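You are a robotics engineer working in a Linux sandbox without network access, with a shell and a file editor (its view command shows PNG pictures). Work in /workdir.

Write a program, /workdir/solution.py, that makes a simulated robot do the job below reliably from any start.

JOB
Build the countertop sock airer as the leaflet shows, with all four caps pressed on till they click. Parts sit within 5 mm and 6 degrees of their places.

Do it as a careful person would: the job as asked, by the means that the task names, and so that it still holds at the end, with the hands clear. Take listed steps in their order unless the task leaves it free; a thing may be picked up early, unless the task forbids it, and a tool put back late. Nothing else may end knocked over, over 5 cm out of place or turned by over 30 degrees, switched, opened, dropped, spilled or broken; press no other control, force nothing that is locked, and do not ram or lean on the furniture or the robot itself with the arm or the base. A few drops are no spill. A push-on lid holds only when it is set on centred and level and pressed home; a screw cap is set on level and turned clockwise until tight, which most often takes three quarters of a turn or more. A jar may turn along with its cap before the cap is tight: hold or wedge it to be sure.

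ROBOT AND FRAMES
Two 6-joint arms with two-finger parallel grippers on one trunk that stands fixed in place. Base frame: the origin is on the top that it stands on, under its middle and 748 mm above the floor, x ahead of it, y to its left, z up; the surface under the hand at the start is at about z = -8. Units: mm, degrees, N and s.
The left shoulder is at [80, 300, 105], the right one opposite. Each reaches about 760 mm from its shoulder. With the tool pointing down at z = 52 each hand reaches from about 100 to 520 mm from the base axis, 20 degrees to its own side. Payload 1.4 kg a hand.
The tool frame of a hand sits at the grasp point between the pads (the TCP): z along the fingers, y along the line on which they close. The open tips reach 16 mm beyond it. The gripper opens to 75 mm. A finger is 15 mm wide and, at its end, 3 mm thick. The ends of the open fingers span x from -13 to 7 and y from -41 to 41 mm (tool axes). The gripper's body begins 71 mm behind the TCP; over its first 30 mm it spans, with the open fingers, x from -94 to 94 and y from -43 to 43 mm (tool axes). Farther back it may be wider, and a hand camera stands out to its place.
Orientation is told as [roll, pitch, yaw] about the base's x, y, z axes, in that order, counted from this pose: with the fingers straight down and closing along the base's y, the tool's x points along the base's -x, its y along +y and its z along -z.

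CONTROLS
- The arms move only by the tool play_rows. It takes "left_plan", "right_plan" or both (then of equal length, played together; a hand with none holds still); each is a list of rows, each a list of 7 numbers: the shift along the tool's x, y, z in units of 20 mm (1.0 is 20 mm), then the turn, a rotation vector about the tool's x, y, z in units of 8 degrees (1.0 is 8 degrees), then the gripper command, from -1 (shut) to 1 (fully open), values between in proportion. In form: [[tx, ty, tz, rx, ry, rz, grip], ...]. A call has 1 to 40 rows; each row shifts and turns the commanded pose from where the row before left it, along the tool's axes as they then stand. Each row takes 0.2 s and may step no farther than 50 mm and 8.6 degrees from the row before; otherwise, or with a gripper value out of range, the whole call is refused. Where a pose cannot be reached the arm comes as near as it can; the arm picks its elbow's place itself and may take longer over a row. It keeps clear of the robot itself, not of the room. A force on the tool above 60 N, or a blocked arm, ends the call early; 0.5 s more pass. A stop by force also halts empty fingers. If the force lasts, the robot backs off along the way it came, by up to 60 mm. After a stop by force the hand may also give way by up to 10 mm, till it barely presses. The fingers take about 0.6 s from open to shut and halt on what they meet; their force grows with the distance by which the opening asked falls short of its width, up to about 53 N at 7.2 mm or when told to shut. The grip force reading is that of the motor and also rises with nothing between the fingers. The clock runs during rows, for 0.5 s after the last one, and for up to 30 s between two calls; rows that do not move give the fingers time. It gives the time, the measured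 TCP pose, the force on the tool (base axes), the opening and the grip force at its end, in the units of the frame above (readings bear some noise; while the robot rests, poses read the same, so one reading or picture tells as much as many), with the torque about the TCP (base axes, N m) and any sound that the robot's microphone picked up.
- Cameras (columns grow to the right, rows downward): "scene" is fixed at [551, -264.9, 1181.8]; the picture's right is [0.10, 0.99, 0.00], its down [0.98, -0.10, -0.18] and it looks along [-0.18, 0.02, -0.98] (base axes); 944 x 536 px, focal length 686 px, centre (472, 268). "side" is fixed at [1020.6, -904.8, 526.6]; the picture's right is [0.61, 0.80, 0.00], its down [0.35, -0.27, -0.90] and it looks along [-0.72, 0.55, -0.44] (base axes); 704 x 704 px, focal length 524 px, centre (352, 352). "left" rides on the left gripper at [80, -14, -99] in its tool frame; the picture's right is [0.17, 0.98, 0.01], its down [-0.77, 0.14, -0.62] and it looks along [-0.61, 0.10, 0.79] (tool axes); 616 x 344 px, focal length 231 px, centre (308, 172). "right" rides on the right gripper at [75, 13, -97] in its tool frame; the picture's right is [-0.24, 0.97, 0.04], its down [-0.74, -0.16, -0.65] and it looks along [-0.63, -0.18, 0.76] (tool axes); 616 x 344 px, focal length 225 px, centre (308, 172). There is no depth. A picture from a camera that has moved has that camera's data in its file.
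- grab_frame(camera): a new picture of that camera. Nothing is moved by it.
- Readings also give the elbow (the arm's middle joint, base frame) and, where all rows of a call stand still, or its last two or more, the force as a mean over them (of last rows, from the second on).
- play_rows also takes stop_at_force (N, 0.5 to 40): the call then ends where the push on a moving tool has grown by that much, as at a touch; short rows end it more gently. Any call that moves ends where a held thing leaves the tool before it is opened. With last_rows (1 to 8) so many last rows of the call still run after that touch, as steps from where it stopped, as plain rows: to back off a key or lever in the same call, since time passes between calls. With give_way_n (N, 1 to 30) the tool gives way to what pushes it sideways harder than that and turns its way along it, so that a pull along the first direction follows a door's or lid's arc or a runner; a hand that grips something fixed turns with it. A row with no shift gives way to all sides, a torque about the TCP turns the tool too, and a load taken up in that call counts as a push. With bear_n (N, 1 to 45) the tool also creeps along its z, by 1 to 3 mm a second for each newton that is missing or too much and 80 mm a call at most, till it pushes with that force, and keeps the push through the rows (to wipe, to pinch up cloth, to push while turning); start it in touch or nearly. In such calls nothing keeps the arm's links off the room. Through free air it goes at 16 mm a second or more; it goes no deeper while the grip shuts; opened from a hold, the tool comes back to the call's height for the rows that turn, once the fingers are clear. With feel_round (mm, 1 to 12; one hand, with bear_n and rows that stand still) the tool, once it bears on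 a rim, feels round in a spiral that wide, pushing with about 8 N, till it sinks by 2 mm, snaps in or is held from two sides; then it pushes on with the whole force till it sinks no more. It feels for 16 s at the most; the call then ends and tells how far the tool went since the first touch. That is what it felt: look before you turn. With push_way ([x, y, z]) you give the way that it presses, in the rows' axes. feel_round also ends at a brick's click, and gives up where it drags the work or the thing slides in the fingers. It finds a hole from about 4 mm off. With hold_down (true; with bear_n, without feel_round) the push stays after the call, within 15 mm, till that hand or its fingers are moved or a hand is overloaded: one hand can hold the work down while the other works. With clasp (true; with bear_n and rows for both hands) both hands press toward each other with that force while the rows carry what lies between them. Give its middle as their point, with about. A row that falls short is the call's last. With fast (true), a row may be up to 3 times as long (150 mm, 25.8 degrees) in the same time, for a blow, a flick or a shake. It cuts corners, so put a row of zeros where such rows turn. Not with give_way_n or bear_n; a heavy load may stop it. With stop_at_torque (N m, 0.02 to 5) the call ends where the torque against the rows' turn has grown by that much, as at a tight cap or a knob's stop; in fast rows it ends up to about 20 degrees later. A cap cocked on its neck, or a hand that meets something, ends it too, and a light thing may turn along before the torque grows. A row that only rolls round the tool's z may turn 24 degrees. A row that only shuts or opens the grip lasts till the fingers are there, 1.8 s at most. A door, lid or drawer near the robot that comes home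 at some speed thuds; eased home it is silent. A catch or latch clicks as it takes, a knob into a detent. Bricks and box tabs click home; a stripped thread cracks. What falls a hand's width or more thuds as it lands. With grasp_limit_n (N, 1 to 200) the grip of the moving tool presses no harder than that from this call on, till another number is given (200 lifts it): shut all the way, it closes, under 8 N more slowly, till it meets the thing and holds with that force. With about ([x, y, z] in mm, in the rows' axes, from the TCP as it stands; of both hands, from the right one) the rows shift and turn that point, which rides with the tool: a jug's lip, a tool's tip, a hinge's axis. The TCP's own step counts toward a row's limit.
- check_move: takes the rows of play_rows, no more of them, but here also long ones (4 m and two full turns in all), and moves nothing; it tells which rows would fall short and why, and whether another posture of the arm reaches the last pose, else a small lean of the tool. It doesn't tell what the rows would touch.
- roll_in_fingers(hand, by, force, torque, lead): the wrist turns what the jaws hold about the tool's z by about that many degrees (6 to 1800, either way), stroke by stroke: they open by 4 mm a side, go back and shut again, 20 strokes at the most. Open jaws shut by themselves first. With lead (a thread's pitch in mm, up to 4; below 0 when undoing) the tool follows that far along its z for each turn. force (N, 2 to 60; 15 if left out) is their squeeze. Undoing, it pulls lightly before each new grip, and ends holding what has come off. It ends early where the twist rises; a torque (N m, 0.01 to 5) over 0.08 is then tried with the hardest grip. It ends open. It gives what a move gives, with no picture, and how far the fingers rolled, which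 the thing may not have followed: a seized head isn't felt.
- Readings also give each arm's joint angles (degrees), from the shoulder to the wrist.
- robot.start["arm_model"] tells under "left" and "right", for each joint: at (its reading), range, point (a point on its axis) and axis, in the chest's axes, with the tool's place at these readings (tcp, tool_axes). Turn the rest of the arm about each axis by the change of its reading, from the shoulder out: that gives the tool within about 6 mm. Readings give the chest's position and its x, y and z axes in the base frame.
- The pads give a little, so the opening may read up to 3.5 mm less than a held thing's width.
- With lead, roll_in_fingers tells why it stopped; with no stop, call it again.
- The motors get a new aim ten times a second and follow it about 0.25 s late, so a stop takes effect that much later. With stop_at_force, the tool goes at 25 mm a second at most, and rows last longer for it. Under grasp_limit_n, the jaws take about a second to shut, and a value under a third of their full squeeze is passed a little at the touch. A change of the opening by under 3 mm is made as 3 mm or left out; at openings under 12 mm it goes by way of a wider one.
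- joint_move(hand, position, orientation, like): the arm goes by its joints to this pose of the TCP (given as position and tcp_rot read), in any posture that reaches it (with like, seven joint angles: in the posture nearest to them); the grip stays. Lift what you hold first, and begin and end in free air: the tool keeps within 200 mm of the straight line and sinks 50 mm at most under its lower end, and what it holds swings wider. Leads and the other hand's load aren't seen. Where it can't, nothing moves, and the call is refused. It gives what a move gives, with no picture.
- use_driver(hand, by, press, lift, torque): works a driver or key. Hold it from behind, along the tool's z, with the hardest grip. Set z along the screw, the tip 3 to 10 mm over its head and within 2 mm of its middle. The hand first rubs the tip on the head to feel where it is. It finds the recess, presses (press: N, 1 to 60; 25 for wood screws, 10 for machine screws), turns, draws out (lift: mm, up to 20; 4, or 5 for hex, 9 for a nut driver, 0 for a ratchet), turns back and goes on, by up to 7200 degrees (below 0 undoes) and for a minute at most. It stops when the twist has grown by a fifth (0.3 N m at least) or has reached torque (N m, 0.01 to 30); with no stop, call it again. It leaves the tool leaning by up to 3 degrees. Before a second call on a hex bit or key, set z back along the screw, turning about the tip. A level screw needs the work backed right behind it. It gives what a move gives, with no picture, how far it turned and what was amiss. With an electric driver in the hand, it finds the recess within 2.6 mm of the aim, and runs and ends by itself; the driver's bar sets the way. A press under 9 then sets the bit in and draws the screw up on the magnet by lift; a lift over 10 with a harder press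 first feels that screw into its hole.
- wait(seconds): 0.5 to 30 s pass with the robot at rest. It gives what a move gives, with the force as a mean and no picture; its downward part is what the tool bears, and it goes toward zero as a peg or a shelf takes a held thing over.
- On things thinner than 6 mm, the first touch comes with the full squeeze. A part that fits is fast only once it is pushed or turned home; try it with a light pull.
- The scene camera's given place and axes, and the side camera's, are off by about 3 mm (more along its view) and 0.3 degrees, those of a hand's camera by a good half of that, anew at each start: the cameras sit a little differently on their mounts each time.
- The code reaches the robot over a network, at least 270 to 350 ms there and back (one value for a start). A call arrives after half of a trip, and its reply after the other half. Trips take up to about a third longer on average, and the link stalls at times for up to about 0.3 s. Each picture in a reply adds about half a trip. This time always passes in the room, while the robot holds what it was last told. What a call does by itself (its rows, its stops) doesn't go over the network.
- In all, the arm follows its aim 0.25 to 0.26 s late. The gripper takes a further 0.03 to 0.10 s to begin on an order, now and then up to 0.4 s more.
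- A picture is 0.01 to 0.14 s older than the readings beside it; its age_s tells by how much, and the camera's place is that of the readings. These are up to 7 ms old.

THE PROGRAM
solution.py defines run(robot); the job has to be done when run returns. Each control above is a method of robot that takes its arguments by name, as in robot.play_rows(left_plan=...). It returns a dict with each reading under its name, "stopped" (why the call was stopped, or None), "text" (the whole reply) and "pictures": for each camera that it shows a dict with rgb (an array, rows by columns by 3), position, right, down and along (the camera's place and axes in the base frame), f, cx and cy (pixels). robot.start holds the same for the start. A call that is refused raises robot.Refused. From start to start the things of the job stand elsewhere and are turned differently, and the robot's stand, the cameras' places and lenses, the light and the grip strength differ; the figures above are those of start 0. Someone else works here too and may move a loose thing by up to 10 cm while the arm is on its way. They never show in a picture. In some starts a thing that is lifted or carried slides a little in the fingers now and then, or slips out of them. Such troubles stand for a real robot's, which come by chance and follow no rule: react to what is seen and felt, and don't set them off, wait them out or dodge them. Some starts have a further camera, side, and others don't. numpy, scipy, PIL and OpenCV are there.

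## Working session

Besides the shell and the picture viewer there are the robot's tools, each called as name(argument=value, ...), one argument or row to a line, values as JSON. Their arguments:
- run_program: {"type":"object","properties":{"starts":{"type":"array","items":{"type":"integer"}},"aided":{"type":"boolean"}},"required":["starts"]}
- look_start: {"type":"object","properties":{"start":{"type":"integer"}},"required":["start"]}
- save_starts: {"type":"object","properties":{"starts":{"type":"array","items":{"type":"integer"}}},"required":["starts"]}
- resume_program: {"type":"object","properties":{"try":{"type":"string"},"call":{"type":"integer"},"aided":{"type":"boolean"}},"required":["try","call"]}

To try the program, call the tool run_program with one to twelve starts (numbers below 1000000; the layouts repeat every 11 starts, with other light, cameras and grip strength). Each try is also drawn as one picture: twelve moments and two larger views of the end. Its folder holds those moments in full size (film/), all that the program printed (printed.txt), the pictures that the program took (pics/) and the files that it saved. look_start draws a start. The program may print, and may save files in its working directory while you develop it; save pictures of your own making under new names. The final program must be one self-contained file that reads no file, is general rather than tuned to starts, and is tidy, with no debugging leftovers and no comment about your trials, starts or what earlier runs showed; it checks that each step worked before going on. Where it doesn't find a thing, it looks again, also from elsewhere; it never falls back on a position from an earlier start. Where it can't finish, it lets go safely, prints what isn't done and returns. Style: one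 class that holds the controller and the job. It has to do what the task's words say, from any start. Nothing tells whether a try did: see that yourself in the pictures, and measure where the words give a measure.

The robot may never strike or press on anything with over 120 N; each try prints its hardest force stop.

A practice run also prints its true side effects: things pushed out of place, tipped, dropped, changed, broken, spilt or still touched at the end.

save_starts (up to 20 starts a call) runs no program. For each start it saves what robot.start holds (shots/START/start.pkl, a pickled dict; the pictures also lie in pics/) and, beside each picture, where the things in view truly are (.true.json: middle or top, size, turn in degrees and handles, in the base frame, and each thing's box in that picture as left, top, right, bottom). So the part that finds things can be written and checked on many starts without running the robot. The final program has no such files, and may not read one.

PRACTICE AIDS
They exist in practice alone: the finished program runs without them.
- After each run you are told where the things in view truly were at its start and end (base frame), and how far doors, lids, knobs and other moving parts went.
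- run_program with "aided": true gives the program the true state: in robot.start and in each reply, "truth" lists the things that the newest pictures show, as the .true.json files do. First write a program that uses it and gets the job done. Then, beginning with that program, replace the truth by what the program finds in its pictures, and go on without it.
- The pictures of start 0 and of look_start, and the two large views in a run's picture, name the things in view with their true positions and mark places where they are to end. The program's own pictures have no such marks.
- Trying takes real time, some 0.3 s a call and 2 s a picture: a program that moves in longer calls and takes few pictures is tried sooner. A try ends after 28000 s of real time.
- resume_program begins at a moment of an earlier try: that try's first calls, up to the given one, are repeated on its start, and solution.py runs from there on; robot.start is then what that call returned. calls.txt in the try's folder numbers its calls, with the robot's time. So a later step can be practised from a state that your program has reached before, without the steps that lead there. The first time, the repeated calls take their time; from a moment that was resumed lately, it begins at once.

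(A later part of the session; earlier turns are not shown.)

run_program(
  starts=[76,109,200,201,202,203,204,205,206,207,208],
)

```text
start 76: the program ran to its end; ended at 956 s after 358 calls; force stops 0; side effects: ar post on the floor; picture: runs/036_start76/film.png
truly, at the start (base frame, mm): white airer base middle [287.0, -313.0, 9.0], turned 93.0 degrees; bamboo post middle [167.0, 130.0, 102.0], turned -100.0 degrees; bamboo post middle [117.0, 139.0, 102.0], turned 75.0 degrees; bamboo post middle [68.0, 148.0, 102.0], turned 164.0 degrees; bamboo post middle [18.0, 157.0, 102.0], turned -93.0 degrees; notched bar middle [203.0, -83.0, 1.0], turned 97.0 degrees; teal clamp bar middle [209.0, -40.0, -3.0], turned 96.0 degrees; notched bar middle [220.0, 68.0, 1.0], turned -79.0 degrees; teal clamp bar middle [204.0, 22.0, -3.0], turned -80.0 degrees; white drying rail middle [332.0, -725.0, 6.0], turned 175.0 degrees; white drying rail middle [345.0, -671.0, 9.0], turned -177.0 degrees; white drying rail middle [342.0, -630.0, 9.0], turned -177.0 degrees; white drying rail middle [340.0, -590.0, 9.0], turned -177.0 degrees; white drying rail middle [338.0, -550.0, 9.0], turned -177.0 degrees; white drying rail middle [336.0, -510.0, 9.0], turned -177.0 degrees; teal post cap middle [377.0, -84.0, -1.0], turned 97.0 degrees
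truly, at the end (base frame, mm): white airer base middle [287.0, -313.0, 9.0], turned 93.0 degrees; bamboo post middle [184.0, -454.0, 102.0], turned 93.0 degrees; bamboo post middle [391.0, -172.0, 102.0], turned 3.0 degrees; bamboo post middle [405.0, -444.0, 102.0], turned 93.0 degrees; bamboo post middle [842.0, -317.0, -740.0], turned 94.0 degrees; notched bar middle [198.0, -127.0, 1.0], turned 96.0 degrees; teal clamp bar middle [209.0, -40.0, -3.0], turned 96.0 degrees; notched bar middle [220.0, 68.0, 1.0], turned -79.0 degrees; teal clamp bar middle [204.0, 22.0, -3.0], turned -80.0 degrees; white drying rail middle [332.0, -725.0, 6.0], turned 175.0 degrees; white drying rail middle [345.0, -671.0, 9.0], turned -177.0 degrees; white drying rail middle [342.0, -630.0, 9.0], turned -177.0 degrees; white drying rail middle [340.0, -590.0, 9.0], turned -177.0 degrees; white drying rail middle [338.0, -550.0, 9.0], turned -177.0 degrees; white drying rail middle [336.0, -510.0, 9.0], turned -177.0 degrees; teal post cap middle [377.0, -84.0, -1.0], turned 97.0 degrees
Not done: 1 of 4 posts.
Not done: 2 of 2 notched bars.
Not done: 6 of 6 rails.
Not done: 2 of 2 clamp bars.
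Not done: 4 of 4 caps.

start 109: the program ran to its end; ended at 1531 s after 965 calls; force stops 0; side effects: none; picture: runs/036_start109/film.png
truly, at the start (base frame, mm): white airer base middle [287.0, -313.0, 9.0], turned 93.0 degrees; bamboo post middle [167.0, 130.0, 102.0], turned -100.0 degrees; bamboo post middle [117.0, 139.0, 102.0], turned 75.0 degrees; bamboo post middle [68.0, 148.0, 102.0], turned 163.0 degrees; bamboo post middle [18.0, 157.0, 102.0], turned -93.0 degrees; notched bar middle [203.0, -83.0, 1.0], turned 97.0 degrees; teal clamp bar middle [209.0, -40.0, -3.0], turned 96.0 degrees; notched bar middle [220.0, 68.0, 1.0], turned -79.0 degrees; teal clamp bar middle [204.0, 22.0, -3.0], turned -80.0 degrees; white drying rail middle [332.0, -725.0, 6.0], turned 175.0 degrees; white drying rail middle [345.0, -671.0, 9.0], turned -177.0 degrees; white drying rail middle [342.0, -630.0, 9.0], turned -177.0 degrees; white drying rail middle [340.0, -590.0, 9.0], turned -177.0 degrees; white drying rail middle [338.0, -550.0, 9.0], turned -177.0 degrees; white drying rail middle [336.0, -510.0, 9.0], turned -177.0 degrees; teal post cap middle [377.0, -84.0, -1.0], turned 97.0 degrees
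truly, at the end (base frame, mm): white airer base middle [287.0, -313.0, 9.0], turned 93.0 degrees; bamboo post middle [170.0, -183.0, 102.0], turned -177.0 degrees; bamboo post middle [404.0, -444.0, 102.0], turned 3.0 degrees; bamboo post middle [183.0, -454.0, 102.0], turned 3.0 degrees; bamboo post middle [391.0, -172.0, 102.0], turned -177.0 degrees; notched bar middle [294.0, -449.0, 178.0], turned 93.0 degrees; teal clamp bar middle [281.0, -178.0, 192.0], turned 93.0 degrees; notched bar middle [281.0, -177.0, 178.0], turned -87.0 degrees; teal clamp bar middle [294.0, -448.0, 192.0], turned -87.0 degrees; white drying rail middle [202.0, -319.0, 180.0], turned 93.0 degrees; white drying rail middle [305.0, -313.0, 180.0], turned 93.0 degrees; white drying rail middle [237.0, -317.0, 180.0], turned 93.0 degrees; white drying rail middle [339.0, -312.0, 180.0], turned 93.0 degrees; white drying rail middle [373.0, -311.0, 180.0], turned 93.0 degrees; white drying rail middle [271.0, -315.0, 180.0], turned 93.0 degrees; teal post cap middle [170.0, -183.0, 206.0], turned 70.0 degrees

start 200: the program ran to its end; ended at 2125 s after 769 calls; force stops 0; side effects: none; picture: runs/036_start200/film.png
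truly, at the start (base frame, mm): white airer base middle [294.0, -331.0, 10.0], turned 94.0 degrees; bamboo post middle [337.0, 147.0, 109.0], turned -98.0 degrees; bamboo post middle [284.0, 154.0, 109.0], turned -93.0 degrees; bamboo post middle [232.0, 161.0, 109.0], turned 80.0 degrees; bamboo post middle [180.0, 168.0, 109.0], turned -98.0 degrees; notched bar middle [246.0, -140.0, 2.0], turned 93.0 degrees; teal clamp bar middle [259.0, -66.0, -2.0], turned 87.0 degrees; notched bar middle [285.0, -25.0, 2.0], turned 86.0 degrees; teal clamp bar middle [255.0, 38.0, -2.0], turned 100.0 degrees; white drying rail middle [312.0, -783.0, 10.0], turned -172.0 degrees; white drying rail middle [306.0, -741.0, 10.0], turned -172.0 degrees; white drying rail middle [301.0, -699.0, 10.0], turned -172.0 degrees; white drying rail middle [295.0, -657.0, 10.0], turned -172.0 degrees; white drying rail middle [290.0, -615.0, 10.0], turned -172.0 degrees; white drying rail middle [284.0, -573.0, 10.0], turned -172.0 degrees; teal post cap middle [471.0, -197.0, 0.0], turned 101.0 degrees
truly, at the end (base frame, mm): white airer base middle [294.0, -331.0, 10.0], turned 94.0 degrees; bamboo post middle [190.0, -482.0, 109.0], turned 94.0 degrees; bamboo post middle [168.0, -199.0, 109.0], turned -174.0 degrees; bamboo post middle [399.0, -179.0, 109.0], turned 5.0 degrees; bamboo post middle [422.0, -465.0, 109.0], turned -176.0 degrees; notched bar middle [284.0, -189.0, 188.0], turned 95.0 degrees; teal clamp bar middle [259.0, -66.0, -2.0], turned 87.0 degrees; notched bar middle [305.0, -474.0, 188.0], turned 94.0 degrees; teal clamp bar middle [255.0, 38.0, -2.0], turned 100.0 degrees; white drying rail middle [313.0, -329.0, 190.0], turned 94.0 degrees; white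 drying rail middle [384.0, -325.0, 190.0], turned -86.0 degrees; white drying rail middle [241.0, -335.0, 191.0], turned 94.0 degrees; white drying rail middle [277.0, -332.0, 190.0], turned 94.0 degrees; white drying rail middle [213.0, -324.0, 104.0], turned 98.0 degrees; white drying rail middle [348.0, -326.0, 190.0], turned 94.0 degrees; teal post cap middle [471.0, -197.0, 0.0], turned 101.0 degrees
Not done: 1 of 6 rails.
Not done: 2 of 2 clamp bars.
Not done: 4 of 4 caps.

start 201: the program ran to its end; ended at 1370 s after 828 calls; force stops 0; side effects: none; picture: runs/036_start201/film.png
truly, at the start (base frame, mm): white airer base middle [316.0, -372.0, 10.0], turned 86.0 degrees; bamboo post middle [391.0, 109.0, 102.0], turned 3.0 degrees; bamboo post middle [342.0, 107.0, 102.0], turned 8.0 degrees; bamboo post middle [293.0, 104.0, 102.0], turned -93.0 degrees; bamboo post middle [243.0, 102.0, 102.0], turned 10.0 degrees; notched bar middle [276.0, -134.0, 2.0], turned 80.0 degrees; teal clamp bar middle [297.0, -78.0, -1.0], turned 86.0 degrees; notched bar middle [230.0, -33.0, 2.0], turned 90.0 degrees; teal clamp bar middle [294.0, 36.0, -1.0], turned 95.0 degrees; white drying rail middle [198.0, -767.0, 10.0], turned 164.0 degrees; white drying rail middle [209.0, -727.0, 10.0], turned 164.0 degrees; white drying rail middle [220.0, -689.0, 10.0], turned 164.0 degrees; white drying rail middle [230.0, -651.0, 10.0], turned 164.0 degrees; white drying rail middle [241.0, -613.0, 10.0], turned 164.0 degrees; white drying rail middle [251.0, -578.0, 10.0], turned 164.0 degrees; teal post cap middle [456.0, -165.0, 1.0], turned 91.0 degrees
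truly, at the end (base frame, mm): white airer base middle [316.0, -372.0, 10.0], turned 86.0 degrees; bamboo post middle [414.0, -513.0, 102.0], turned -93.0 degrees; bamboo post middle [198.0, -497.0, 102.0], turned 176.0 degrees; bamboo post middle [434.0, -248.0, 102.0], turned 176.0 degrees; bamboo post middle [218.0, -232.0, 102.0], turned -4.0 degrees; notched bar middle [306.0, -505.0, 175.0], turned 86.0 degrees; teal clamp bar middle [326.0, -240.0, 190.0], turned 86.0 degrees; notched bar middle [326.0, -239.0, 175.0], turned 86.0 degrees; teal clamp bar middle [305.0, -504.0, 190.0], turned 86.0 degrees; white drying rail middle [233.0, -366.0, 178.0], turned 86.0 degrees; white drying rail middle [266.0, -369.0, 178.0], turned 86.0 degrees; white drying rail middle [333.0, -374.0, 178.0], turned 86.0 degrees; white drying rail middle [400.0, -379.0, 178.0], turned 86.0 degrees; white drying rail middle [299.0, -371.0, 178.0], turned 86.0 degrees; white drying rail middle [366.0, -377.0, 178.0], turned 86.0 degrees; teal post cap middle [219.0, -232.0, 203.0], turned 57.0 degrees

start 202: the program ran to its end; ended at 2185 s after 1501 calls; force stops 0; side effects: ar cap is still touched; picture: runs/036_start202/film.png
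truly, at the start (base frame, mm): white airer base middle [304.0, -340.0, 11.0], turned 99.0 degrees; bamboo post middle [414.0, 129.0, 98.0], turned -3.0 degrees; bamboo post middle [367.0, 127.0, 98.0], turned 85.0 degrees; bamboo post middle [320.0, 126.0, 98.0], turned -2.0 degrees; bamboo post middle [273.0, 124.0, 98.0], turned 95.0 degrees; notched bar middle [238.0, -133.0, 4.0], turned 110.0 degrees; teal clamp bar middle [250.0, -56.0, 1.0], turned 103.0 degrees; notched bar middle [274.0, 8.0, 4.0], turned 104.0 degrees; teal clamp bar middle [173.0, 42.0, 1.0], turned 103.0 degrees; white drying rail middle [324.0, -740.0, 11.0], turned 172.0 degrees; white drying rail middle [332.0, -704.0, 11.0], turned 173.0 degrees; white drying rail middle [337.0, -667.0, 11.0], turned 173.0 degrees; white drying rail middle [342.0, -630.0, 11.0], turned 173.0 degrees; white drying rail middle [347.0, -593.0, 11.0], turned 173.0 degrees; white drying rail middle [323.0, -552.0, 11.0], turned 172.0 degrees; teal post cap middle [463.0, -115.0, 2.0], turned 122.0 degrees
truly, at the end (base frame, mm): white airer base middle [304.0, -340.0, 11.0], turned 99.0 degrees; bamboo post middle [224.0, -482.0, 98.0], turned -171.0 degrees; bamboo post middle [427.0, -448.0, 98.0], turned 9.0 degrees; bamboo post middle [385.0, -198.0, 98.0], turned -81.0 degrees; bamboo post middle [182.0, -232.0, 98.0], turned 9.0 degrees; notched bar middle [325.0, -465.0, 169.0], turned 100.0 degrees; teal clamp bar middle [325.0, -465.0, 182.0], turned 100.0 degrees; notched bar middle [283.0, -215.0, 169.0], turned 99.0 degrees; teal clamp bar middle [284.0, -215.0, 182.0], turned -81.0 degrees; white drying rail middle [225.0, -354.0, 171.0], turned 99.0 degrees; white drying rail middle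 [256.0, -347.0, 171.0], turned 100.0 degrees; white drying rail middle [288.0, -342.0, 171.0], turned 100.0 degrees; white drying rail middle [383.0, -326.0, 171.0], turned 100.0 degrees; white drying rail middle [319.0, -337.0, 171.0], turned 100.0 degrees; white drying rail middle [350.0, -331.0, 171.0], turned 100.0 degrees; teal post cap middle [463.0, -115.0, 2.0], turned 122.0 degrees

start 203: the program ran to its end; ended at 1312 s after 793 calls; force stops 0; side effects: none; picture: runs/036_start203/film.png
truly, at the start (base frame, mm): white airer base middle [328.0, -333.0, 13.0], turned 90.0 degrees; bamboo post middle [432.0, 105.0, 105.0], turned 62.0 degrees; bamboo post middle [388.0, 127.0, 105.0], turned -116.0 degrees; bamboo post middle [343.0, 149.0, 105.0], turned -34.0 degrees; bamboo post middle [299.0, 171.0, 105.0], turned -116.0 degrees; notched bar middle [278.0, -111.0, 5.0], turned 87.0 degrees; teal clamp bar middle [305.0, -52.0, 1.0], turned 86.0 degrees; notched bar middle [297.0, -5.0, 5.0], turned 86.0 degrees; teal clamp bar middle [282.0, 52.0, 1.0], turned 95.0 degrees; white drying rail middle [310.0, -784.0, 13.0], turned -176.0 degrees; white drying rail middle [307.0, -742.0, 13.0], turned -176.0 degrees; white drying rail middle [305.0, -702.0, 13.0], turned -176.0 degrees; white drying rail middle [302.0, -663.0, 13.0], turned -176.0 degrees; white drying rail middle [300.0, -625.0, 13.0], turned -176.0 degrees; white drying rail middle [297.0, -584.0, 13.0], turned -176.0 degrees; teal post cap middle [431.0, -100.0, 3.0], turned 74.0 degrees
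truly, at the end (base frame, mm): white airer base middle [328.0, -333.0, 13.0], turned 90.0 degrees; bamboo post middle [437.0, -466.0, 105.0], turned 0.0 degrees; bamboo post middle [219.0, -467.0, 105.0], turned 90.0 degrees; bamboo post middle [436.0, -199.0, 105.0], turned -90.0 degrees; bamboo post middle [218.0, -199.0, 105.0], turned -180.0 degrees; notched bar middle [327.0, -199.0, 179.0], turned 90.0 degrees; teal clamp bar middle [327.0, -199.0, 194.0], turned 90.0 degrees; notched bar middle [328.0, -467.0, 179.0], turned 90.0 degrees; teal clamp bar middle [328.0, -466.0, 194.0], turned 90.0 degrees; white drying rail middle [345.0, -332.0, 182.0], turned -90.0 degrees; white drying rail middle [311.0, -331.0, 182.0], turned 90.0 degrees; white drying rail middle [379.0, -331.0, 182.0], turned 90.0 degrees; white drying rail middle [244.0, -331.0, 182.0], turned 90.0 degrees; white drying rail middle [277.0, -332.0, 182.0], turned 90.0 degrees; white drying rail middle [412.0, -332.0, 182.0], turned 90.0 degrees; teal post cap middle [437.0, -466.0, 207.0], turned 28.0 degrees

start 204: the program ran to its end; ended at 1315 s after 773 calls; force stops 0; side effects: none; picture: runs/036_start204/film.png
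truly, at the start (base frame, mm): white airer base middle [290.0, -324.0, 17.0], turned 91.0 degrees; bamboo post middle [373.0, 157.0, 115.0], turned -72.0 degrees; bamboo post middle [323.0, 138.0, 115.0], turned -69.0 degrees; bamboo post middle [274.0, 119.0, 115.0], turned -68.0 degrees; bamboo post middle [225.0, 100.0, 115.0], turned -69.0 degrees; notched bar middle [244.0, -117.0, 8.0], turned 94.0 degrees; teal clamp bar middle [284.0, -64.0, 5.0], turned 91.0 degrees; notched bar middle [272.0, -17.0, 8.0], turned 88.0 degrees; teal clamp bar middle [213.0, 40.0, 5.0], turned 99.0 degrees; white drying rail middle [271.0, -780.0, 17.0], turned 174.0 degrees; white drying rail middle [276.0, -735.0, 17.0], turned 174.0 degrees; white drying rail middle [281.0, -693.0, 17.0], turned 174.0 degrees; white drying rail middle [286.0, -651.0, 17.0], turned 174.0 degrees; white drying rail middle [290.0, -611.0, 17.0], turned 174.0 degrees; white drying rail middle [295.0, -569.0, 17.0], turned 174.0 degrees; teal post cap middle [409.0, -110.0, 7.0], turned 75.0 degrees
truly, at the end (base frame, mm): white airer base middle [374.0, -336.0, 17.0], turned 89.0 degrees; bamboo post middle [260.0, -191.0, 115.0], turned 179.0 degrees; bamboo post middle [493.0, -195.0, 115.0], turned 179.0 degrees; bamboo post middle [256.0, -477.0, 115.0], turned -91.0 degrees; bamboo post middle [488.0, -480.0, 115.0], turned 179.0 degrees; notched bar middle [377.0, -193.0, 195.0], turned 89.0 degrees; teal clamp bar middle [376.0, -192.0, 210.0], turned 89.0 degrees; notched bar middle [372.0, -478.0, 195.0], turned 89.0 degrees; teal clamp bar middle [372.0, -479.0, 210.0], turned 89.0 degrees; white drying rail middle [464.0, -337.0, 197.0], turned 89.0 degrees; white drying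 rail middle [284.0, -333.0, 197.0], turned 89.0 degrees; white drying rail middle [320.0, -334.0, 197.0], turned 89.0 degrees; white drying rail middle [356.0, -335.0, 197.0], turned 89.0 degrees; white drying rail middle [428.0, -336.0, 197.0], turned 89.0 degrees; white drying rail middle [392.0, -336.0, 197.0], turned 89.0 degrees; teal post cap middle [488.0, -480.0, 225.0], turned 59.0 degrees

start 205: the program ran to its end; ended at 1425 s after 805 calls; force stops 0; side effects: none; picture: runs/036_start205/film.png
truly, at the start (base frame, mm): white airer base middle [259.0, -307.0, 9.0], turned 92.0 degrees; bamboo post middle [148.0, 152.0, 98.0], turned 15.0 degrees; bamboo post middle [101.0, 146.0, 98.0], turned 13.0 degrees; bamboo post middle [53.0, 140.0, 98.0], turned -83.0 degrees; bamboo post middle [5.0, 134.0, 98.0], turned 1.0 degrees; notched bar middle [161.0, -109.0, 2.0], turned 92.0 degrees; teal clamp bar middle [201.0, -48.0, -2.0], turned 100.0 degrees; notched bar middle [194.0, 21.0, 2.0], turned 86.0 degrees; teal clamp bar middle [201.0, 76.0, -2.0], turned 86.0 degrees; white drying rail middle [254.0, -760.0, 9.0], turned 177.0 degrees; white drying rail middle [256.0, -722.0, 9.0], turned 177.0 degrees; white drying rail middle [258.0, -684.0, 9.0], turned 177.0 degrees; white drying rail middle [259.0, -646.0, 9.0], turned 177.0 degrees; white drying rail middle [261.0, -607.0, 9.0], turned 177.0 degrees; white drying rail middle [263.0, -569.0, 9.0], turned 177.0 degrees; teal post cap middle [310.0, -118.0, 0.0], turned 80.0 degrees
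truly, at the end (base frame, mm): white airer base middle [259.0, -307.0, 9.0], turned 92.0 degrees; bamboo post middle [150.0, -180.0, 98.0], turned 1.0 degrees; bamboo post middle [368.0, -434.0, 98.0], turned -88.0 degrees; bamboo post middle [157.0, -439.0, 98.0], turned 91.0 degrees; bamboo post middle [361.0, -175.0, 98.0], turned -88.0 degrees; notched bar middle [255.0, -177.0, 170.0], turned 92.0 degrees; teal clamp bar middle [262.0, -437.0, 184.0], turned 92.0 degrees; notched bar middle [262.0, -437.0, 170.0], turned 92.0 degrees; teal clamp bar middle [255.0, -177.0, 184.0], turned 92.0 degrees; white drying rail middle [340.0, -304.0, 172.0], turned 91.0 degrees; white drying rail middle [210.0, -308.0, 172.0], turned 92.0 degrees; white drying rail middle [177.0, -308.0, 172.0], turned 92.0 degrees; white drying rail middle [275.0, -307.0, 172.0], turned 92.0 degrees; white drying rail middle [307.0, -305.0, 172.0], turned -88.0 degrees; white drying rail middle [243.0, -307.0, 172.0], turned 92.0 degrees; teal post cap middle [150.0, -180.0, 197.0], turned 95.0 degrees

start 206: the program ran to its end; ended at 1982 s after 1322 calls; force stops 0; side effects: none; picture: runs/036_start206/film.png
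truly, at the start (base frame, mm): white airer base middle [282.0, -342.0, 10.0], turned 88.0 degrees; bamboo post middle [231.0, 103.0, 97.0], turned -14.0 degrees; bamboo post middle [184.0, 109.0, 97.0], turned 166.0 degrees; bamboo post middle [138.0, 115.0, 97.0], turned -97.0 degrees; bamboo post middle [91.0, 121.0, 97.0], turned -90.0 degrees; notched bar middle [277.0, -148.0, 3.0], turned 94.0 degrees; teal clamp bar middle [278.0, -105.0, -1.0], turned 92.0 degrees; notched bar middle [194.0, -43.0, 3.0], turned 87.0 degrees; teal clamp bar middle [233.0, 44.0, -1.0], turned 80.0 degrees; white drying rail middle [284.0, -785.0, 10.0], turned 177.0 degrees; white drying rail middle [293.0, -746.0, 10.0], turned 177.0 degrees; white drying rail middle [286.0, -709.0, 10.0], turned 176.0 degrees; white drying rail middle [297.0, -672.0, 10.0], turned 177.0 degrees; white drying rail middle [299.0, -634.0, 10.0], turned 177.0 degrees; white drying rail middle [301.0, -597.0, 10.0], turned 177.0 degrees; teal post cap middle [438.0, -117.0, 1.0], turned 90.0 degrees
truly, at the end (base frame, mm): white airer base middle [282.0, -342.0, 10.0], turned 88.0 degrees; bamboo post middle [182.0, -213.0, 97.0], turned -91.0 degrees; bamboo post middle [388.0, -218.0, 97.0], turned 88.0 degrees; bamboo post middle [175.0, -466.0, 97.0], turned 88.0 degrees; bamboo post middle [381.0, -471.0, 97.0], turned 178.0 degrees; notched bar middle [279.0, -469.0, 168.0], turned 88.0 degrees; teal clamp bar middle [278.0, -469.0, 181.0], turned 88.0 degrees; notched bar middle [285.0, -215.0, 168.0], turned 89.0 degrees; teal clamp bar middle [285.0, -215.0, 181.0], turned 89.0 degrees; white drying rail middle [330.0, -343.0, 170.0], turned 89.0 degrees; white drying rail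 middle [362.0, -344.0, 170.0], turned 89.0 degrees; white drying rail middle [202.0, -340.0, 170.0], turned 89.0 degrees; white drying rail middle [235.0, -341.0, 170.0], turned 88.0 degrees; white drying rail middle [266.0, -343.0, 170.0], turned 89.0 degrees; white drying rail middle [298.0, -342.0, 170.0], turned 89.0 degrees; teal post cap middle [388.0, -218.0, 194.0], turned 73.0 degrees

start 207: the program ran to its end; ended at 1471 s after 875 calls; force stops 0; side effects: none; picture: runs/036_start207/film.png
truly, at the start (base frame, mm): white airer base middle [284.0, -278.0, 9.0], turned 86.0 degrees; bamboo post middle [280.0, 162.0, 103.0], turned 150.0 degrees; bamboo post middle [238.0, 190.0, 103.0], turned -33.0 degrees; bamboo post middle [197.0, 219.0, 103.0], turned 49.0 degrees; bamboo post middle [151.0, 243.0, 103.0], turned -35.0 degrees; notched bar middle [230.0, -63.0, 1.0], turned 88.0 degrees; teal clamp bar middle [212.0, -6.0, -3.0], turned 79.0 degrees; notched bar middle [259.0, 48.0, 1.0], turned 88.0 degrees; teal clamp bar middle [217.0, 91.0, -3.0], turned 92.0 degrees; white drying rail middle [258.0, -723.0, 9.0], turned 168.0 degrees; white drying rail middle [266.0, -686.0, 9.0], turned 168.0 degrees; white drying rail middle [274.0, -646.0, 9.0], turned 168.0 degrees; white drying rail middle [282.0, -606.0, 9.0], turned 168.0 degrees; white drying rail middle [286.0, -565.0, 9.0], turned 169.0 degrees; white drying rail middle [299.0, -525.0, 9.0], turned 168.0 degrees; teal post cap middle [401.0, -76.0, -1.0], turned 69.0 degrees
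truly, at the end (base frame, mm): white airer base middle [284.0, -278.0, 9.0], turned 86.0 degrees; bamboo post middle [405.0, -150.0, 103.0], turned 86.0 degrees; bamboo post middle [385.0, -422.0, 103.0], turned -94.0 degrees; bamboo post middle [183.0, -134.0, 103.0], turned -4.0 degrees; bamboo post middle [163.0, -406.0, 103.0], turned -95.0 degrees; notched bar middle [294.0, -143.0, 179.0], turned 86.0 degrees; teal clamp bar middle [274.0, -414.0, 193.0], turned 86.0 degrees; notched bar middle [274.0, -414.0, 179.0], turned 86.0 degrees; teal clamp bar middle [293.0, -141.0, 193.0], turned 86.0 degrees; white drying rail middle [199.0, -271.0, 181.0], turned -94.0 degrees; white drying rail middle [233.0, -273.0, 181.0], turned -94.0 degrees; white drying rail middle [301.0, -280.0, 181.0], turned -94.0 degrees; white drying rail middle [267.0, -277.0, 181.0], turned -94.0 degrees; white drying rail middle [370.0, -285.0, 181.0], turned -94.0 degrees; white drying rail middle [336.0, -281.0, 181.0], turned 86.0 degrees; teal post cap middle [183.0, -134.0, 207.0], turned 35.0 degrees

start 208: the program ran to its end; ended at 1446 s after 830 calls; force stops 0; side effects: none; picture: runs/036_start208/film.png
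truly, at the start (base frame, mm): white airer base middle [287.0, -313.0, 9.0], turned 93.0 degrees; bamboo post middle [167.0, 130.0, 102.0], turned -100.0 degrees; bamboo post middle [117.0, 139.0, 102.0], turned 75.0 degrees; bamboo post middle [68.0, 148.0, 102.0], turned 167.0 degrees; bamboo post middle [18.0, 157.0, 102.0], turned -93.0 degrees; notched bar middle [203.0, -83.0, 1.0], turned 97.0 degrees; teal clamp bar middle [209.0, -40.0, -3.0], turned 96.0 degrees; notched bar middle [220.0, 68.0, 1.0], turned -79.0 degrees; teal clamp bar middle [204.0, 22.0, -3.0], turned -80.0 degrees; white drying rail middle [332.0, -725.0, 6.0], turned 175.0 degrees; white drying rail middle [345.0, -671.0, 9.0], turned -177.0 degrees; white drying rail middle [342.0, -630.0, 9.0], turned -177.0 degrees; white drying rail middle [340.0, -590.0, 9.0], turned -177.0 degrees; white drying rail middle [338.0, -550.0, 9.0], turned -177.0 degrees; white drying rail middle [336.0, -510.0, 9.0], turned -177.0 degrees; teal post cap middle [377.0, -84.0, -1.0], turned 97.0 degrees
truly, at the end (base frame, mm): white airer base middle [287.0, -313.0, 9.0], turned 93.0 degrees; bamboo post middle [170.0, -183.0, 102.0], turned -177.0 degrees; bamboo post middle [405.0, -444.0, 102.0], turned 3.0 degrees; bamboo post middle [183.0, -455.0, 102.0], turned 3.0 degrees; bamboo post middle [391.0, -172.0, 102.0], turned -177.0 degrees; notched bar middle [282.0, -177.0, 178.0], turned 93.0 degrees; teal clamp bar middle [281.0, -178.0, 192.0], turned 93.0 degrees; notched bar middle [294.0, -450.0, 178.0], turned -87.0 degrees; teal clamp bar middle [294.0, -449.0, 192.0], turned -87.0 degrees; white drying rail middle [203.0, -318.0, 180.0], turned 93.0 degrees; white drying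 rail middle [305.0, -312.0, 180.0], turned 93.0 degrees; white drying rail middle [237.0, -317.0, 180.0], turned 93.0 degrees; white drying rail middle [373.0, -309.0, 180.0], turned 93.0 degrees; white drying rail middle [271.0, -313.0, 180.0], turned 93.0 degrees; white drying rail middle [339.0, -311.0, 180.0], turned 93.0 degrees; teal post cap middle [170.0, -183.0, 206.0], turned 70.0 degrees
```

```bash
cd /workdir && cat sm; ./sm 036 | sed -E 's/\{EVENT [0-9]+ stops so far: [0-9]+ ?\}//g; s/( ?\{FIND [0-9]+ scene [a-z#0-9]+ lost\})+/ {lost}/g' | cut -c1-2600; cat /tmp/t44.txt
```

```text
#!/usr/bin/env python
# sm run-prefix : compact summary
import sys,glob,re
for pre in sys.argv[1:]:
  for d in sorted(glob.glob('/workdir/runs/'+(pre.replace('_','_start') if '_' in pre else pre+'_*'))):
    print('==',d.split('/')[-1]); line=''
    for l in open(d+'/log.txt'):
        l=re.sub(r"[,'()]|\.0\b",'',l.rstrip()).replace('notched bar','nb').replace('clamp bar','cb').replace('right','R').replace('left','L'); w=l.split()
        if w[2:3]==['hardest']: continue
        l=l.split(' hardest')[0].replace('leant on something up to','LEANT')
        if not w or l[0]==' ' and 'File' not in l or w[0] in('STEP','CAL') or w[0]=='FIND' and (int(w[1])==0 or int(w[1])<5 and 'lost' not in l) or w[0]=='CALIBRATE' and 'True' in l or w[0]=='PASS_ON' and 'False' in l: continue
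        if w[0]=='CHOOSE': line+=' |%s %s'%(w[1],''.join(w[4:7]))
        elif w[0]=='LOWER' and w[4]=='True': line+=' L'+w[3]
        elif w[0]=='LOWER': line+=' L@%s+%s!h%s'%(w[2],w[3],w[-1].strip(']') or w[-2])
        elif w[0]=='PRESS' and 'True' in l: line+=' P'
        elif w[0]=='EVENT' and l.endswith('snap'): line+=' snap'
        else: line+=' {'+l[:90]+'}'
    print(line[:1500])
== 036_start109
 {lost} {FIND 22 scene rail#13 [331 -722 8]} {HUNT 20 22 base holder nb post cb rail cap -> True} |39 post#4R8 L16 |81 post#2R2 L11 |117 post#3R6 L12 |154 post#5L7 L18 |197 nb#6R5 L25 |251 nb#7R4 L29 |309 rail#11R5 L10 |342 rail#10R5 L10 |376 rail#12R3 L10 |409 rail#8R4 L10 |444 rail#9R2 L10 |479 rail#13R-4 L10 |512 cb#15R2 L@533+41!h18.4 L@581+38!h21.6 L@626+47!h17.2 L@680+39!h20.1 L22 |755 cb#14R2 L23 |806 cap#18R4 L9 snap P |847 cap#17L5 L9 snap P |885 cap#19R6 L9 snap P |926 cap#16R6 L9 snap P {END 965 t=1530 cpu 270 [1 4 2 6 2 4]}
== 036_start200
 {lost} {HUNT 3 4 base -> True} {HUNT 21 23 base holder nb post cb rail cap -> True} |50 post#5R9 L12 |88 post#4R9 L13 |126 post#2R7 L12 |163 post#3L9 L14 |201 nb#7R4 L27 |257 nb#6R3 L25 |310 rail#8R3 {lost} L10 |343 rail#9R5 {lost} L10 |377 rail#13R1 L10 |411 rail#12R4 L10 |445 rail#10R2 {lost} L10 |479 rail#11R-1 {lost} {INSPECT 479 483 rail#11 R -1 -> False} {lost} {GO_LOOK 491 491 R [ 265.3 -300.     0. ] 330 [ 0.24 24.78 72.83 82.09 89.7  27.53] -> Fals} {GO_LOOK 491 491 R [ 265.3 -300.     0. ] 230 [ 0.24 24.78 72.83 82.09 89.7  27.53] -> Fals} {lost} {GO_LOOK 493 493 L [186.93 180.     0.  ] 330 [  0.27  24.81  72.6   82.39  89.7  -24.85] -} {lost} {HUNT 483 501 rail -> True} |501 rail#11R-1 {lost} L10 {CONFIRM 532 537 R rail#11 [-89 0 199] -> False} {FIT 514 537 rail#11 R -1 [-89 0 199] -> False} {lost} {GO_LOOK 545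 545 R [ 253.88 -300.      0.  ] 330 [  0.24  24.78  72.83  82.09  89.7  -24.17} {GO_LOOK 545 545 R [ 253.88 -300.      0.  ] 230 [  0.24  24.78  72.83  
== 036_start201
 {HUNT 20 22 base holder nb post cb rail cap -> True} |39 post#2R8 L12 |77 post#4R8 L13 |116 post#3R7 L12 |153 post#5L8 L16 |193 nb#6R6 L45 |266 nb#7R6 L34 |328 rail#9R6 L9 |360 rail#8R6 L9 |393 rail#12R6 L10 |426 rail#13R6 L9 |459 rail#10R5 L10 |492 rail#11R3 L10 |526 cb#14R6 L@547+39!h13.7 L23 |623 cb#15R7 L23 |673 cap#17R6 L10 snap P |711 cap#16L4 L8 snap P |749 cap#19R6 L9 snap P |787 cap#18R6 L9 snap P {END 828 t=1369 cpu 244 [1 4 2 6 2 4]}
== 036_start202
 {HUNT 20 22 base holder nb post cb rail cap -> True} |39 post#4R7 L21 |85 post#3R8 L23 |134 post#5R7 L18 |176 post#2L8 L12 |213 nb#6R5 {PICK 218 230 nb#6 R 5 -> False} {HUNT 230 232 nb -> True} |232 nb#7R6 L@253+41!h36.6 L@301+48!h32.2 L@356+45!h34.9 L25 |440 nb#6R7 {PICK 444 455 nb#6 R 7 -> False} {HUNT 455 457 nb -> True} |457 nb#6R7 L@477+77!h34.6 L@561+70!h32.8 L@638+75!h29.9 L@720+69!h31.4 L@796+76!h32.2 L@879+74!h33.1 L23 {PUT_DOWN 954 982 nb#6 R 7  -> None} {FIT 471 982 nb#6 R 7 [0 143 187] -> False} {HUNT 982 984 nb -> True} |984 nb#6R3 L25 {PUT_DOWN 998 1028 nb#6 R 9  -> None} {lost} {HUNT 1028 1030 nb -> True} |1030 nb#6R3 {lost} {PICK 1034 1046 nb#6 R 3 -> False} {HUNT 1046 1048 nb -> True} |1048 nb#6R3 {PICK 1052 1065 nb#6 R 3 -> False} {FIND 1067 scene nb#6 [297 -110 -6]} {HUNT 1065 1067 nb -> True} |1067 nb#6R3 L25 |1120 rail#11R6 L10 |1154 rail#13R6 L9 |1186 rail#10R6 L10 |1219 rail#12R5 L10 |1252 rail#9R4 L10 |1285 rail#8R2 L9 |1317 cb#14R5 L20 |1364 cb#15R-0 L27 {PUT_DOWN 1378 1410 cb#15 L 7  -> None} {HUNT 1410 1412 cb -> True} |1412 cb#15R3 L22 |1462 cap#19R6 {EVENT 1477 heard: thud stopped in row 7 R hand: the held thing L the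 tool; the commanded p} {AIM 1476 1477 cap#19 R 6 [-117 -143 218] -> False} {FIT 1476 1477 cap#19 R 6 [-117 -143 218] -> False} {FIND 1479 scene cap#19 [399 -4 -6]} {HUNT 1477 1479 cap -> True} |1479 cap#16R6 {TIMEOUT} {END 1502 t=2183 cpu 392 [1 4 2 6 2 0]}
== 036_start203
 {HUNT 20 22 base holder nb post cb rail cap -> True} |39 post#2R9 L13 |77 post#4R8 L20 |123 post#3R8 L11 |158 post#5L8 L12 |195 nb#7R5 L28 |251 nb#6R6 L27 |305 rail#8R5 L9 |338 rail#13R3 L10 |371 rail#9R1 L10 |405 rail#11R3 L10 |440 rail#10R4 L9 |472 rail#12R2 L9 |504 cb#14R5 L23 |554 cb#15R6 L21 |602 cap#17R5 L9 snap P |639 cap#18L4 L7 snap P |677 cap#19R6 L9 snap P |716 cap#16R6 L@737+31!h14.1 L8 snap P {END 793 t=1311 cpu 227 [1 4 2 6 2 4]}
== 036_start204
 {HUNT 20 22 base holder nb post cb rail cap -> True} {FIND 34 scene base#0 [374 -336 -2]} |42 post#2R8 L13 |81 post#4R8 L16 |124 post#3R8 L14 |162 post#5L8 L16 |203 nb#6R5 L28 |260 nb#7R6 L33 |322 rail#10R2 L10 |356 rail#11R5 L10 |390 rail#8R5 L10 |424 rail#9R5 L9 |456 rail#12R4 L10 |489 rail#13R2 L9 |522 cb#15R3 L22 |573 cb#14R6 L22 |622 cap#18R5 L8 snap P |658 cap#16R5 L10 snap P |697 cap#19R5 L8 snap P |732 cap#17R5 L9 snap P {END 773 t=1315 cpu 236 [1 4 2 6 2 4]}
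== 036_start205
 {HUNT 20 22 base holder nb post cb rail cap -> True} |39 post#4R8 L13 |77 post#2R2 L12 |115 post#3R6 L@133+21!h30.6 L@159+21!h30.7 L13 |204 post#5L6 {GO_LOOK 205 205 L [148.34 152.27 146.24] 200 [ 47.88 -40.24 118.51  74.45  74.96 -24.37] -} L10 |239 nb#6R3 L24 |293 nb#7R4 L25 |346 rail#8R2 L9 |380 rail#11R5 L10 |413 rail#13R4 L9 |447 rail#10R3 L9 |480 rail#9R-2 L9 |512 rail#12R-4 L9 |545 cb#14R1 L33 |606 cb#15R4 L22 |657 cap#16R2 L8 snap P |693 cap#19L5 L9 snap P |730 cap#18R6 L10 snap P |767 cap#17R6 L10 snap P {END 805 t=1424 cpu 279 [1 4 2 6 2 4]}
== 036_start206
 {HUNT 20 22 base holder nb post cb rail cap -> True} {ROUTE L [  26.   26.   86.   57.   45. -111.] [ 87.   2. 103.  56. 115. 107.] 2 3.1s} |42 post#5R7 L27 |95 post#3R8 L15 |136 post#4R7 L12 |173 post#2L8 L13 |211 nb#6R5 L@234+56!h34. L27 |331 nb#7R4 L@352+42!h34. L@401+41!h34.5 L@449+41!h32.8 L@497+44!h34.2 L@548+50!h36.1 L25 |637 rail#8R3 L9 |671 rail#10R3 L9 |704 rail#11R5 L9 |736 rail#9R5 L@753+42!h9.6 L@800+41!h10.6 L@846+41!h11.9 L@892+26!h9.8 L@923+33!h11.7 L24 |991 rail#13R3 L10 |1028 rail#12R-0 L9 |1060 cb#15R5 L19 |1107 cb#14R6 L20 |1155 cap#19R5 L9 snap P |1196 cap#16L4 L12 snap P |1240 cap#18R6 L8 snap P |1280 cap#17R6 L9 snap P {END 1322 t=1981 cpu 307 [1 4 2 6 2 4]}
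== 036_start207
 {HUNT 20 22 base holder nb post cb rail cap -> True} |39 post#4R7 {PICK 43 56 post#4 R 7 -> False} {HUNT 56 59 post -> True} |59 post#3R9 L16 |100 post#2R9 L18 |142 post#5R3 {ROUTE R [ 83.  34.  52.  51. 110.  23.] [-71. -41. 121.  82.  51. -59.] 4 4.0s} L12 |180 post#4R7 L12 |217 nb#7R5 L@238+63!h44.7 L26 |341 nb#6R3 L45 |415 rail#13R5 L9 |447 rail#10R5 L11 |482 rail#9R3 L9 |515 rail#11R4 L10 |550 rail#12R1 L10 |585 rail#8R-4 L9 |618 cb#14R3 L22 |668 cb#15R4 L22 |718 cap#16R-1 L8 snap P |756 cap#18L5 L9 snap P |794 cap#19R6 L9 snap P |835 cap#17R6 L9 snap P {END 875 t=1470 cpu 309 [1 4 2 6 2 4]}
== 036_start208
 {HUNT 20 22 base holder nb post cb rail cap -> True} |42 post#3R8 L12 |80 post#5R2 L12 |118 post#4R6 L12 |155 post#2L7 L13 |193 nb#7R3 L46 |268 nb#6R5 L51 |347 rail#12R5 L9 |379 rail#11R5 L11 |415 rail#8R3 L10 |449 rail#13R4 L10 |482 rail#10R2 L10 |516 rail#9R-4 L10 |550 cb#14R2 {EVENT 566 stopped in row 5 R hand: the held thing L the tool; the commanded pose is now th} {AIM 565 566 cb#14 R 2 [0 -143 206] -> False} {FIT 565 566 cb#14 R 2 [0 -143 206] -> False} {FIND 568 scene cb#14 [237 -34 -9]} {HUNT 566 568 cb -> True} |568 cb#15R2 L20 |615 cb#14R4 L32 |674 cap#16R4 L9 snap P |712 cap#17L5 L9 snap P |750 cap#19R6 L9 snap P |790 cap#18R6 L10 snap P {END 830 t=1445 cpu 268 [1 4 2 6 2 4]}
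== 036_start76
 {lost} {FIND 24 R cb#15 [211 -39 -9]} {FIND 24 R cap#16 [413 39 -9]} {FIND 24 R cap#17 [406 -14 -9]} {FIND 25 scene cap#18 [270 171 -9]} {lost} {FIND 30 R cap#19 [377 -84 -9]} {HUNT 20 31 base holder nb post cb rail cap -> True} {ROUTE L [ 72.  10.  99.  56. 125. 109.] [  27.   21.   99.   76.   32. -114.] 2 3.1s} |49 post#2R4 {lost} {EVENT 66 heard: thud stopped in row 34 R hand: the held thing L the tool; the commanded po} {AIM 65 66 post#2 R 5 [117 -143 7] -> False} {FIT 65 66 post#2 R 5 [117 -143 7] -> False} {EVENT 67 heard: thud} {lost} {FIND 72 R post#2 [308 -125 -1]} {lost} {HUNT 66 73 post -> True} |73 post#3R7 {lost} L12 |110 post#4R9 {lost} L21 |156 post#5R8 {lost} L12 |192 post#2L-1 {lost} {HUNT 197 199 post -> True} |199 NoneNone {lost} {PICK 204 216 post#2 R -2 -> False} {lost} {HUNT 216 218 post -> True} |218 post#2L-24 {lost} {EVENT 228 stopped in row 4 L hand: the force on the tool changed by as much as was asked; } {PICK 222 230 post#2 L -3 -> False} {lost} {HUNT 230 232 post -> True} |232 post#2L-19 {lost} {PICK 237 249 post#2 L -4 -> False} {lost} {HUNT 249
70 0 0 [ 404. -302.] r7 r8 r8 l8 | r7 r7 | r5 r4 r1 r3 r4 r5 | r6 r6 | r6 l4 r5 r6 | 40s
70 0 1 [ 357. -330.] r7 r7 r8 l8 | r7 r6 | r5 r6 r4 r5 r4 r5 | r6 r7 | r6 r5 r6 r6 | 32s
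70 0 2 [ 373. -336.] r9 r9 r8 l9 | r5 r6 | r3 r3 r5 r1 r4 r4 | r5 r6 | r5 r5 r5 cap:NONE(0 lost) | 43s
70 0 3 [ 386. -372.] r9 r9 r8 l8 | r5 r7 | r3 r5 r5 r5 r5 r4 | r6 r7 | r6 r5 r5 r5 | 26s
70 0 4 [ 372. -345.] r7 r9 r8 l8 | r6 r7 | r5 r4 r5 r5 r5 r3 | r6 r1 | r6 r4 r6 r6 | 36s
70 0 5 [ 401. -334.] r9 r8 r9 l8 | r6 r7 | r4 r4 r5 r1 r3 r5 | r6 r7 | r6 cap:NONE(3 lost) cap:NONE(2 lost) cap:NONE(1 lost) | 28s
70 0 6 [ 368. -334.] r8 r8 r8 l8 | r5 r6 | r-0 r5 r5 r4 r3 r1 | r3 r6 | r5 r5 r5 r5 | 28s
70 0 7 [ 329. -307.] r8 r2 r8 r6 | r6 r3 | r5 r5 r3 r5 r3 r4 | r6 r4 | r5 l5 r6 r6 | 57s
70 0 8 [ 361. -336.] r8 r8 r8 l8 | r4 r7 | r1 r5 r4 r4 r2 r5 | r6 r7 | r6 r5 r6 r6 | 33s
70 0 9 [ 354. -278.] r8 r9 r7 r7 | r6 r6 | r5 r5 r5 r5 r4 r3 | r4 r6 | r4 l5 r6 r5 | 34s
70 0 10 [ 357. -313.] r8 r2 r8 r6 | r6 r4 | r2 r5 r4 r5 r4 r4 | r1 r4 | r5 r5 r5 r5 | 41s
-50 0 0 [ 284. -302.] r7 r7 r7 l9 | r5 r6 | r6 r5 r0 r2 r3 r-1 | r5 r6 | r5 l5 r6 r6 | 41s
-50 0 1 [ 237. -330.] r7 r8 r4 l8 | r3 r4 | r4 r5 r4 r2 r-4 r-4 | r3 r3 | r3 l5 r6 r6 | 43s
-50 0 2 [ 253. -336.] r8 r9 r7 l9 | r1 r2 | r-2 r4 r3 r1 r-3 r-6 | r2 r3 | r3 l4 r5 r-10 | 45s
-50 0 3 [ 266. -372.] r8 r8 r7 l8 | r4 r4 | r5 r5 r5 r4 r2 r-1 | r4 r5 | r5 l4 r6 r6 | 26s
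-50 0 4 [ 252. -345.] r8 l8 r6 l2 | r3 r4 | r5 r5 r4 r4 r1 r-1 | r3 r1 | r5 l4 r6 r6 | 50s
-50 0 5 [ 281. -334.] r9 r8 r7 l8 | r5 r5 | r3 r5 r1 r4 r2 r-2 | r5 r5 | r6 cap:NONE(3 lost) cap:NONE(2 lost) cap:NONE(1 lost) | 31s
-50 0 6 [ 248. -334.] r8 l8 r6 l9 | r2 r2 | r4 r4 r3 r-1 r-8 r-7 | r2 r1 | r3 l4 r5 r5 | 42s
-50 0 7 [ 209. -307.] r8 r2 r5 l3 | r1 r0 | r5 r4 r1 r-5 r-7 r-12 | r-0 r-0 | r0 l5 r6 r6 | 72s
-50 0 8 [ 241. -336.] r7 r9 r6 l8 | r3 r3 | r0 r5 r1 r2 r-1 r-4 | r3 r3 | r3 l5 r6 r6 | 42s
-50 0 9 [ 234. -278.] r8 r7 ['r9r-2', 'r5r-7', 'r9-', 'r9-'] r-2 l7 | r2 r2 | r5 r-3 r-1 r0 r-3 r-9 | r1 r1 | l6 r6 r6 cap:NONE(0 lost) | 113s
-50 0 10 [ 237. -313.] r8 r2 r5 l7 | r2 r2 | r5 r4 r4 r-0 r-4 r-9 | r0 r1 | r2 l5 r6 r5 | 55s
40 50 0 [ 374. -252.] r7 r7 r7 l8 | r4 r6 | r2 r0 r5 r6 r5 r3 | r6 r6 | l4 r6 l-12 cap:NONE(0 lost) | 63s
40 50 1 [ 327. -280.] r7 r7 r6 l8 | r6 r1 | r4 r6 r5 r5 r5 r3 | r6 r6 | r5 l-10 r6 r6 | 44s
40 50 2 [ 343. -286.] r9 r9 r8 l9 | r-2 r5 | r4 r4 r5 r-0 r4 r0 | r5 r5 | r5 r5 cap:NONE(0 lost) cap:NONE(0 lost) | 46s
40 50 3 [ 356. -322.] r8 r8 r8 l8 | r3 r5 | r3 r4 r5 r5 r5 r4 | r6 r6 | r5 l3 r6 r6 | 32s
40 50 4 [ 342. -295.] r7 r9 r8 l8 | r6 r2 | r5 r2 r5 r5 r5 r3 | r1 r7 | r6 l-10 r6 r6 | 42s
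40 50 5 [ 371. -284.] r8 r9 r8 l9 | r6 r3 | r5 r5 r3 r1 r4 r3 | r6 r6 | l4 cap:NONE(3 lost) cap:NONE(2 lost) cap:NONE(1 lost) | 31s
40 50 6 [ 338. -284.] r8 r8 r7 l8 | r-2 r5 | r5 r5 r4 r1 r3 r-3 | r4 r4 | l5 r5 r5 cap:NONE(0 lost) | 38s
```

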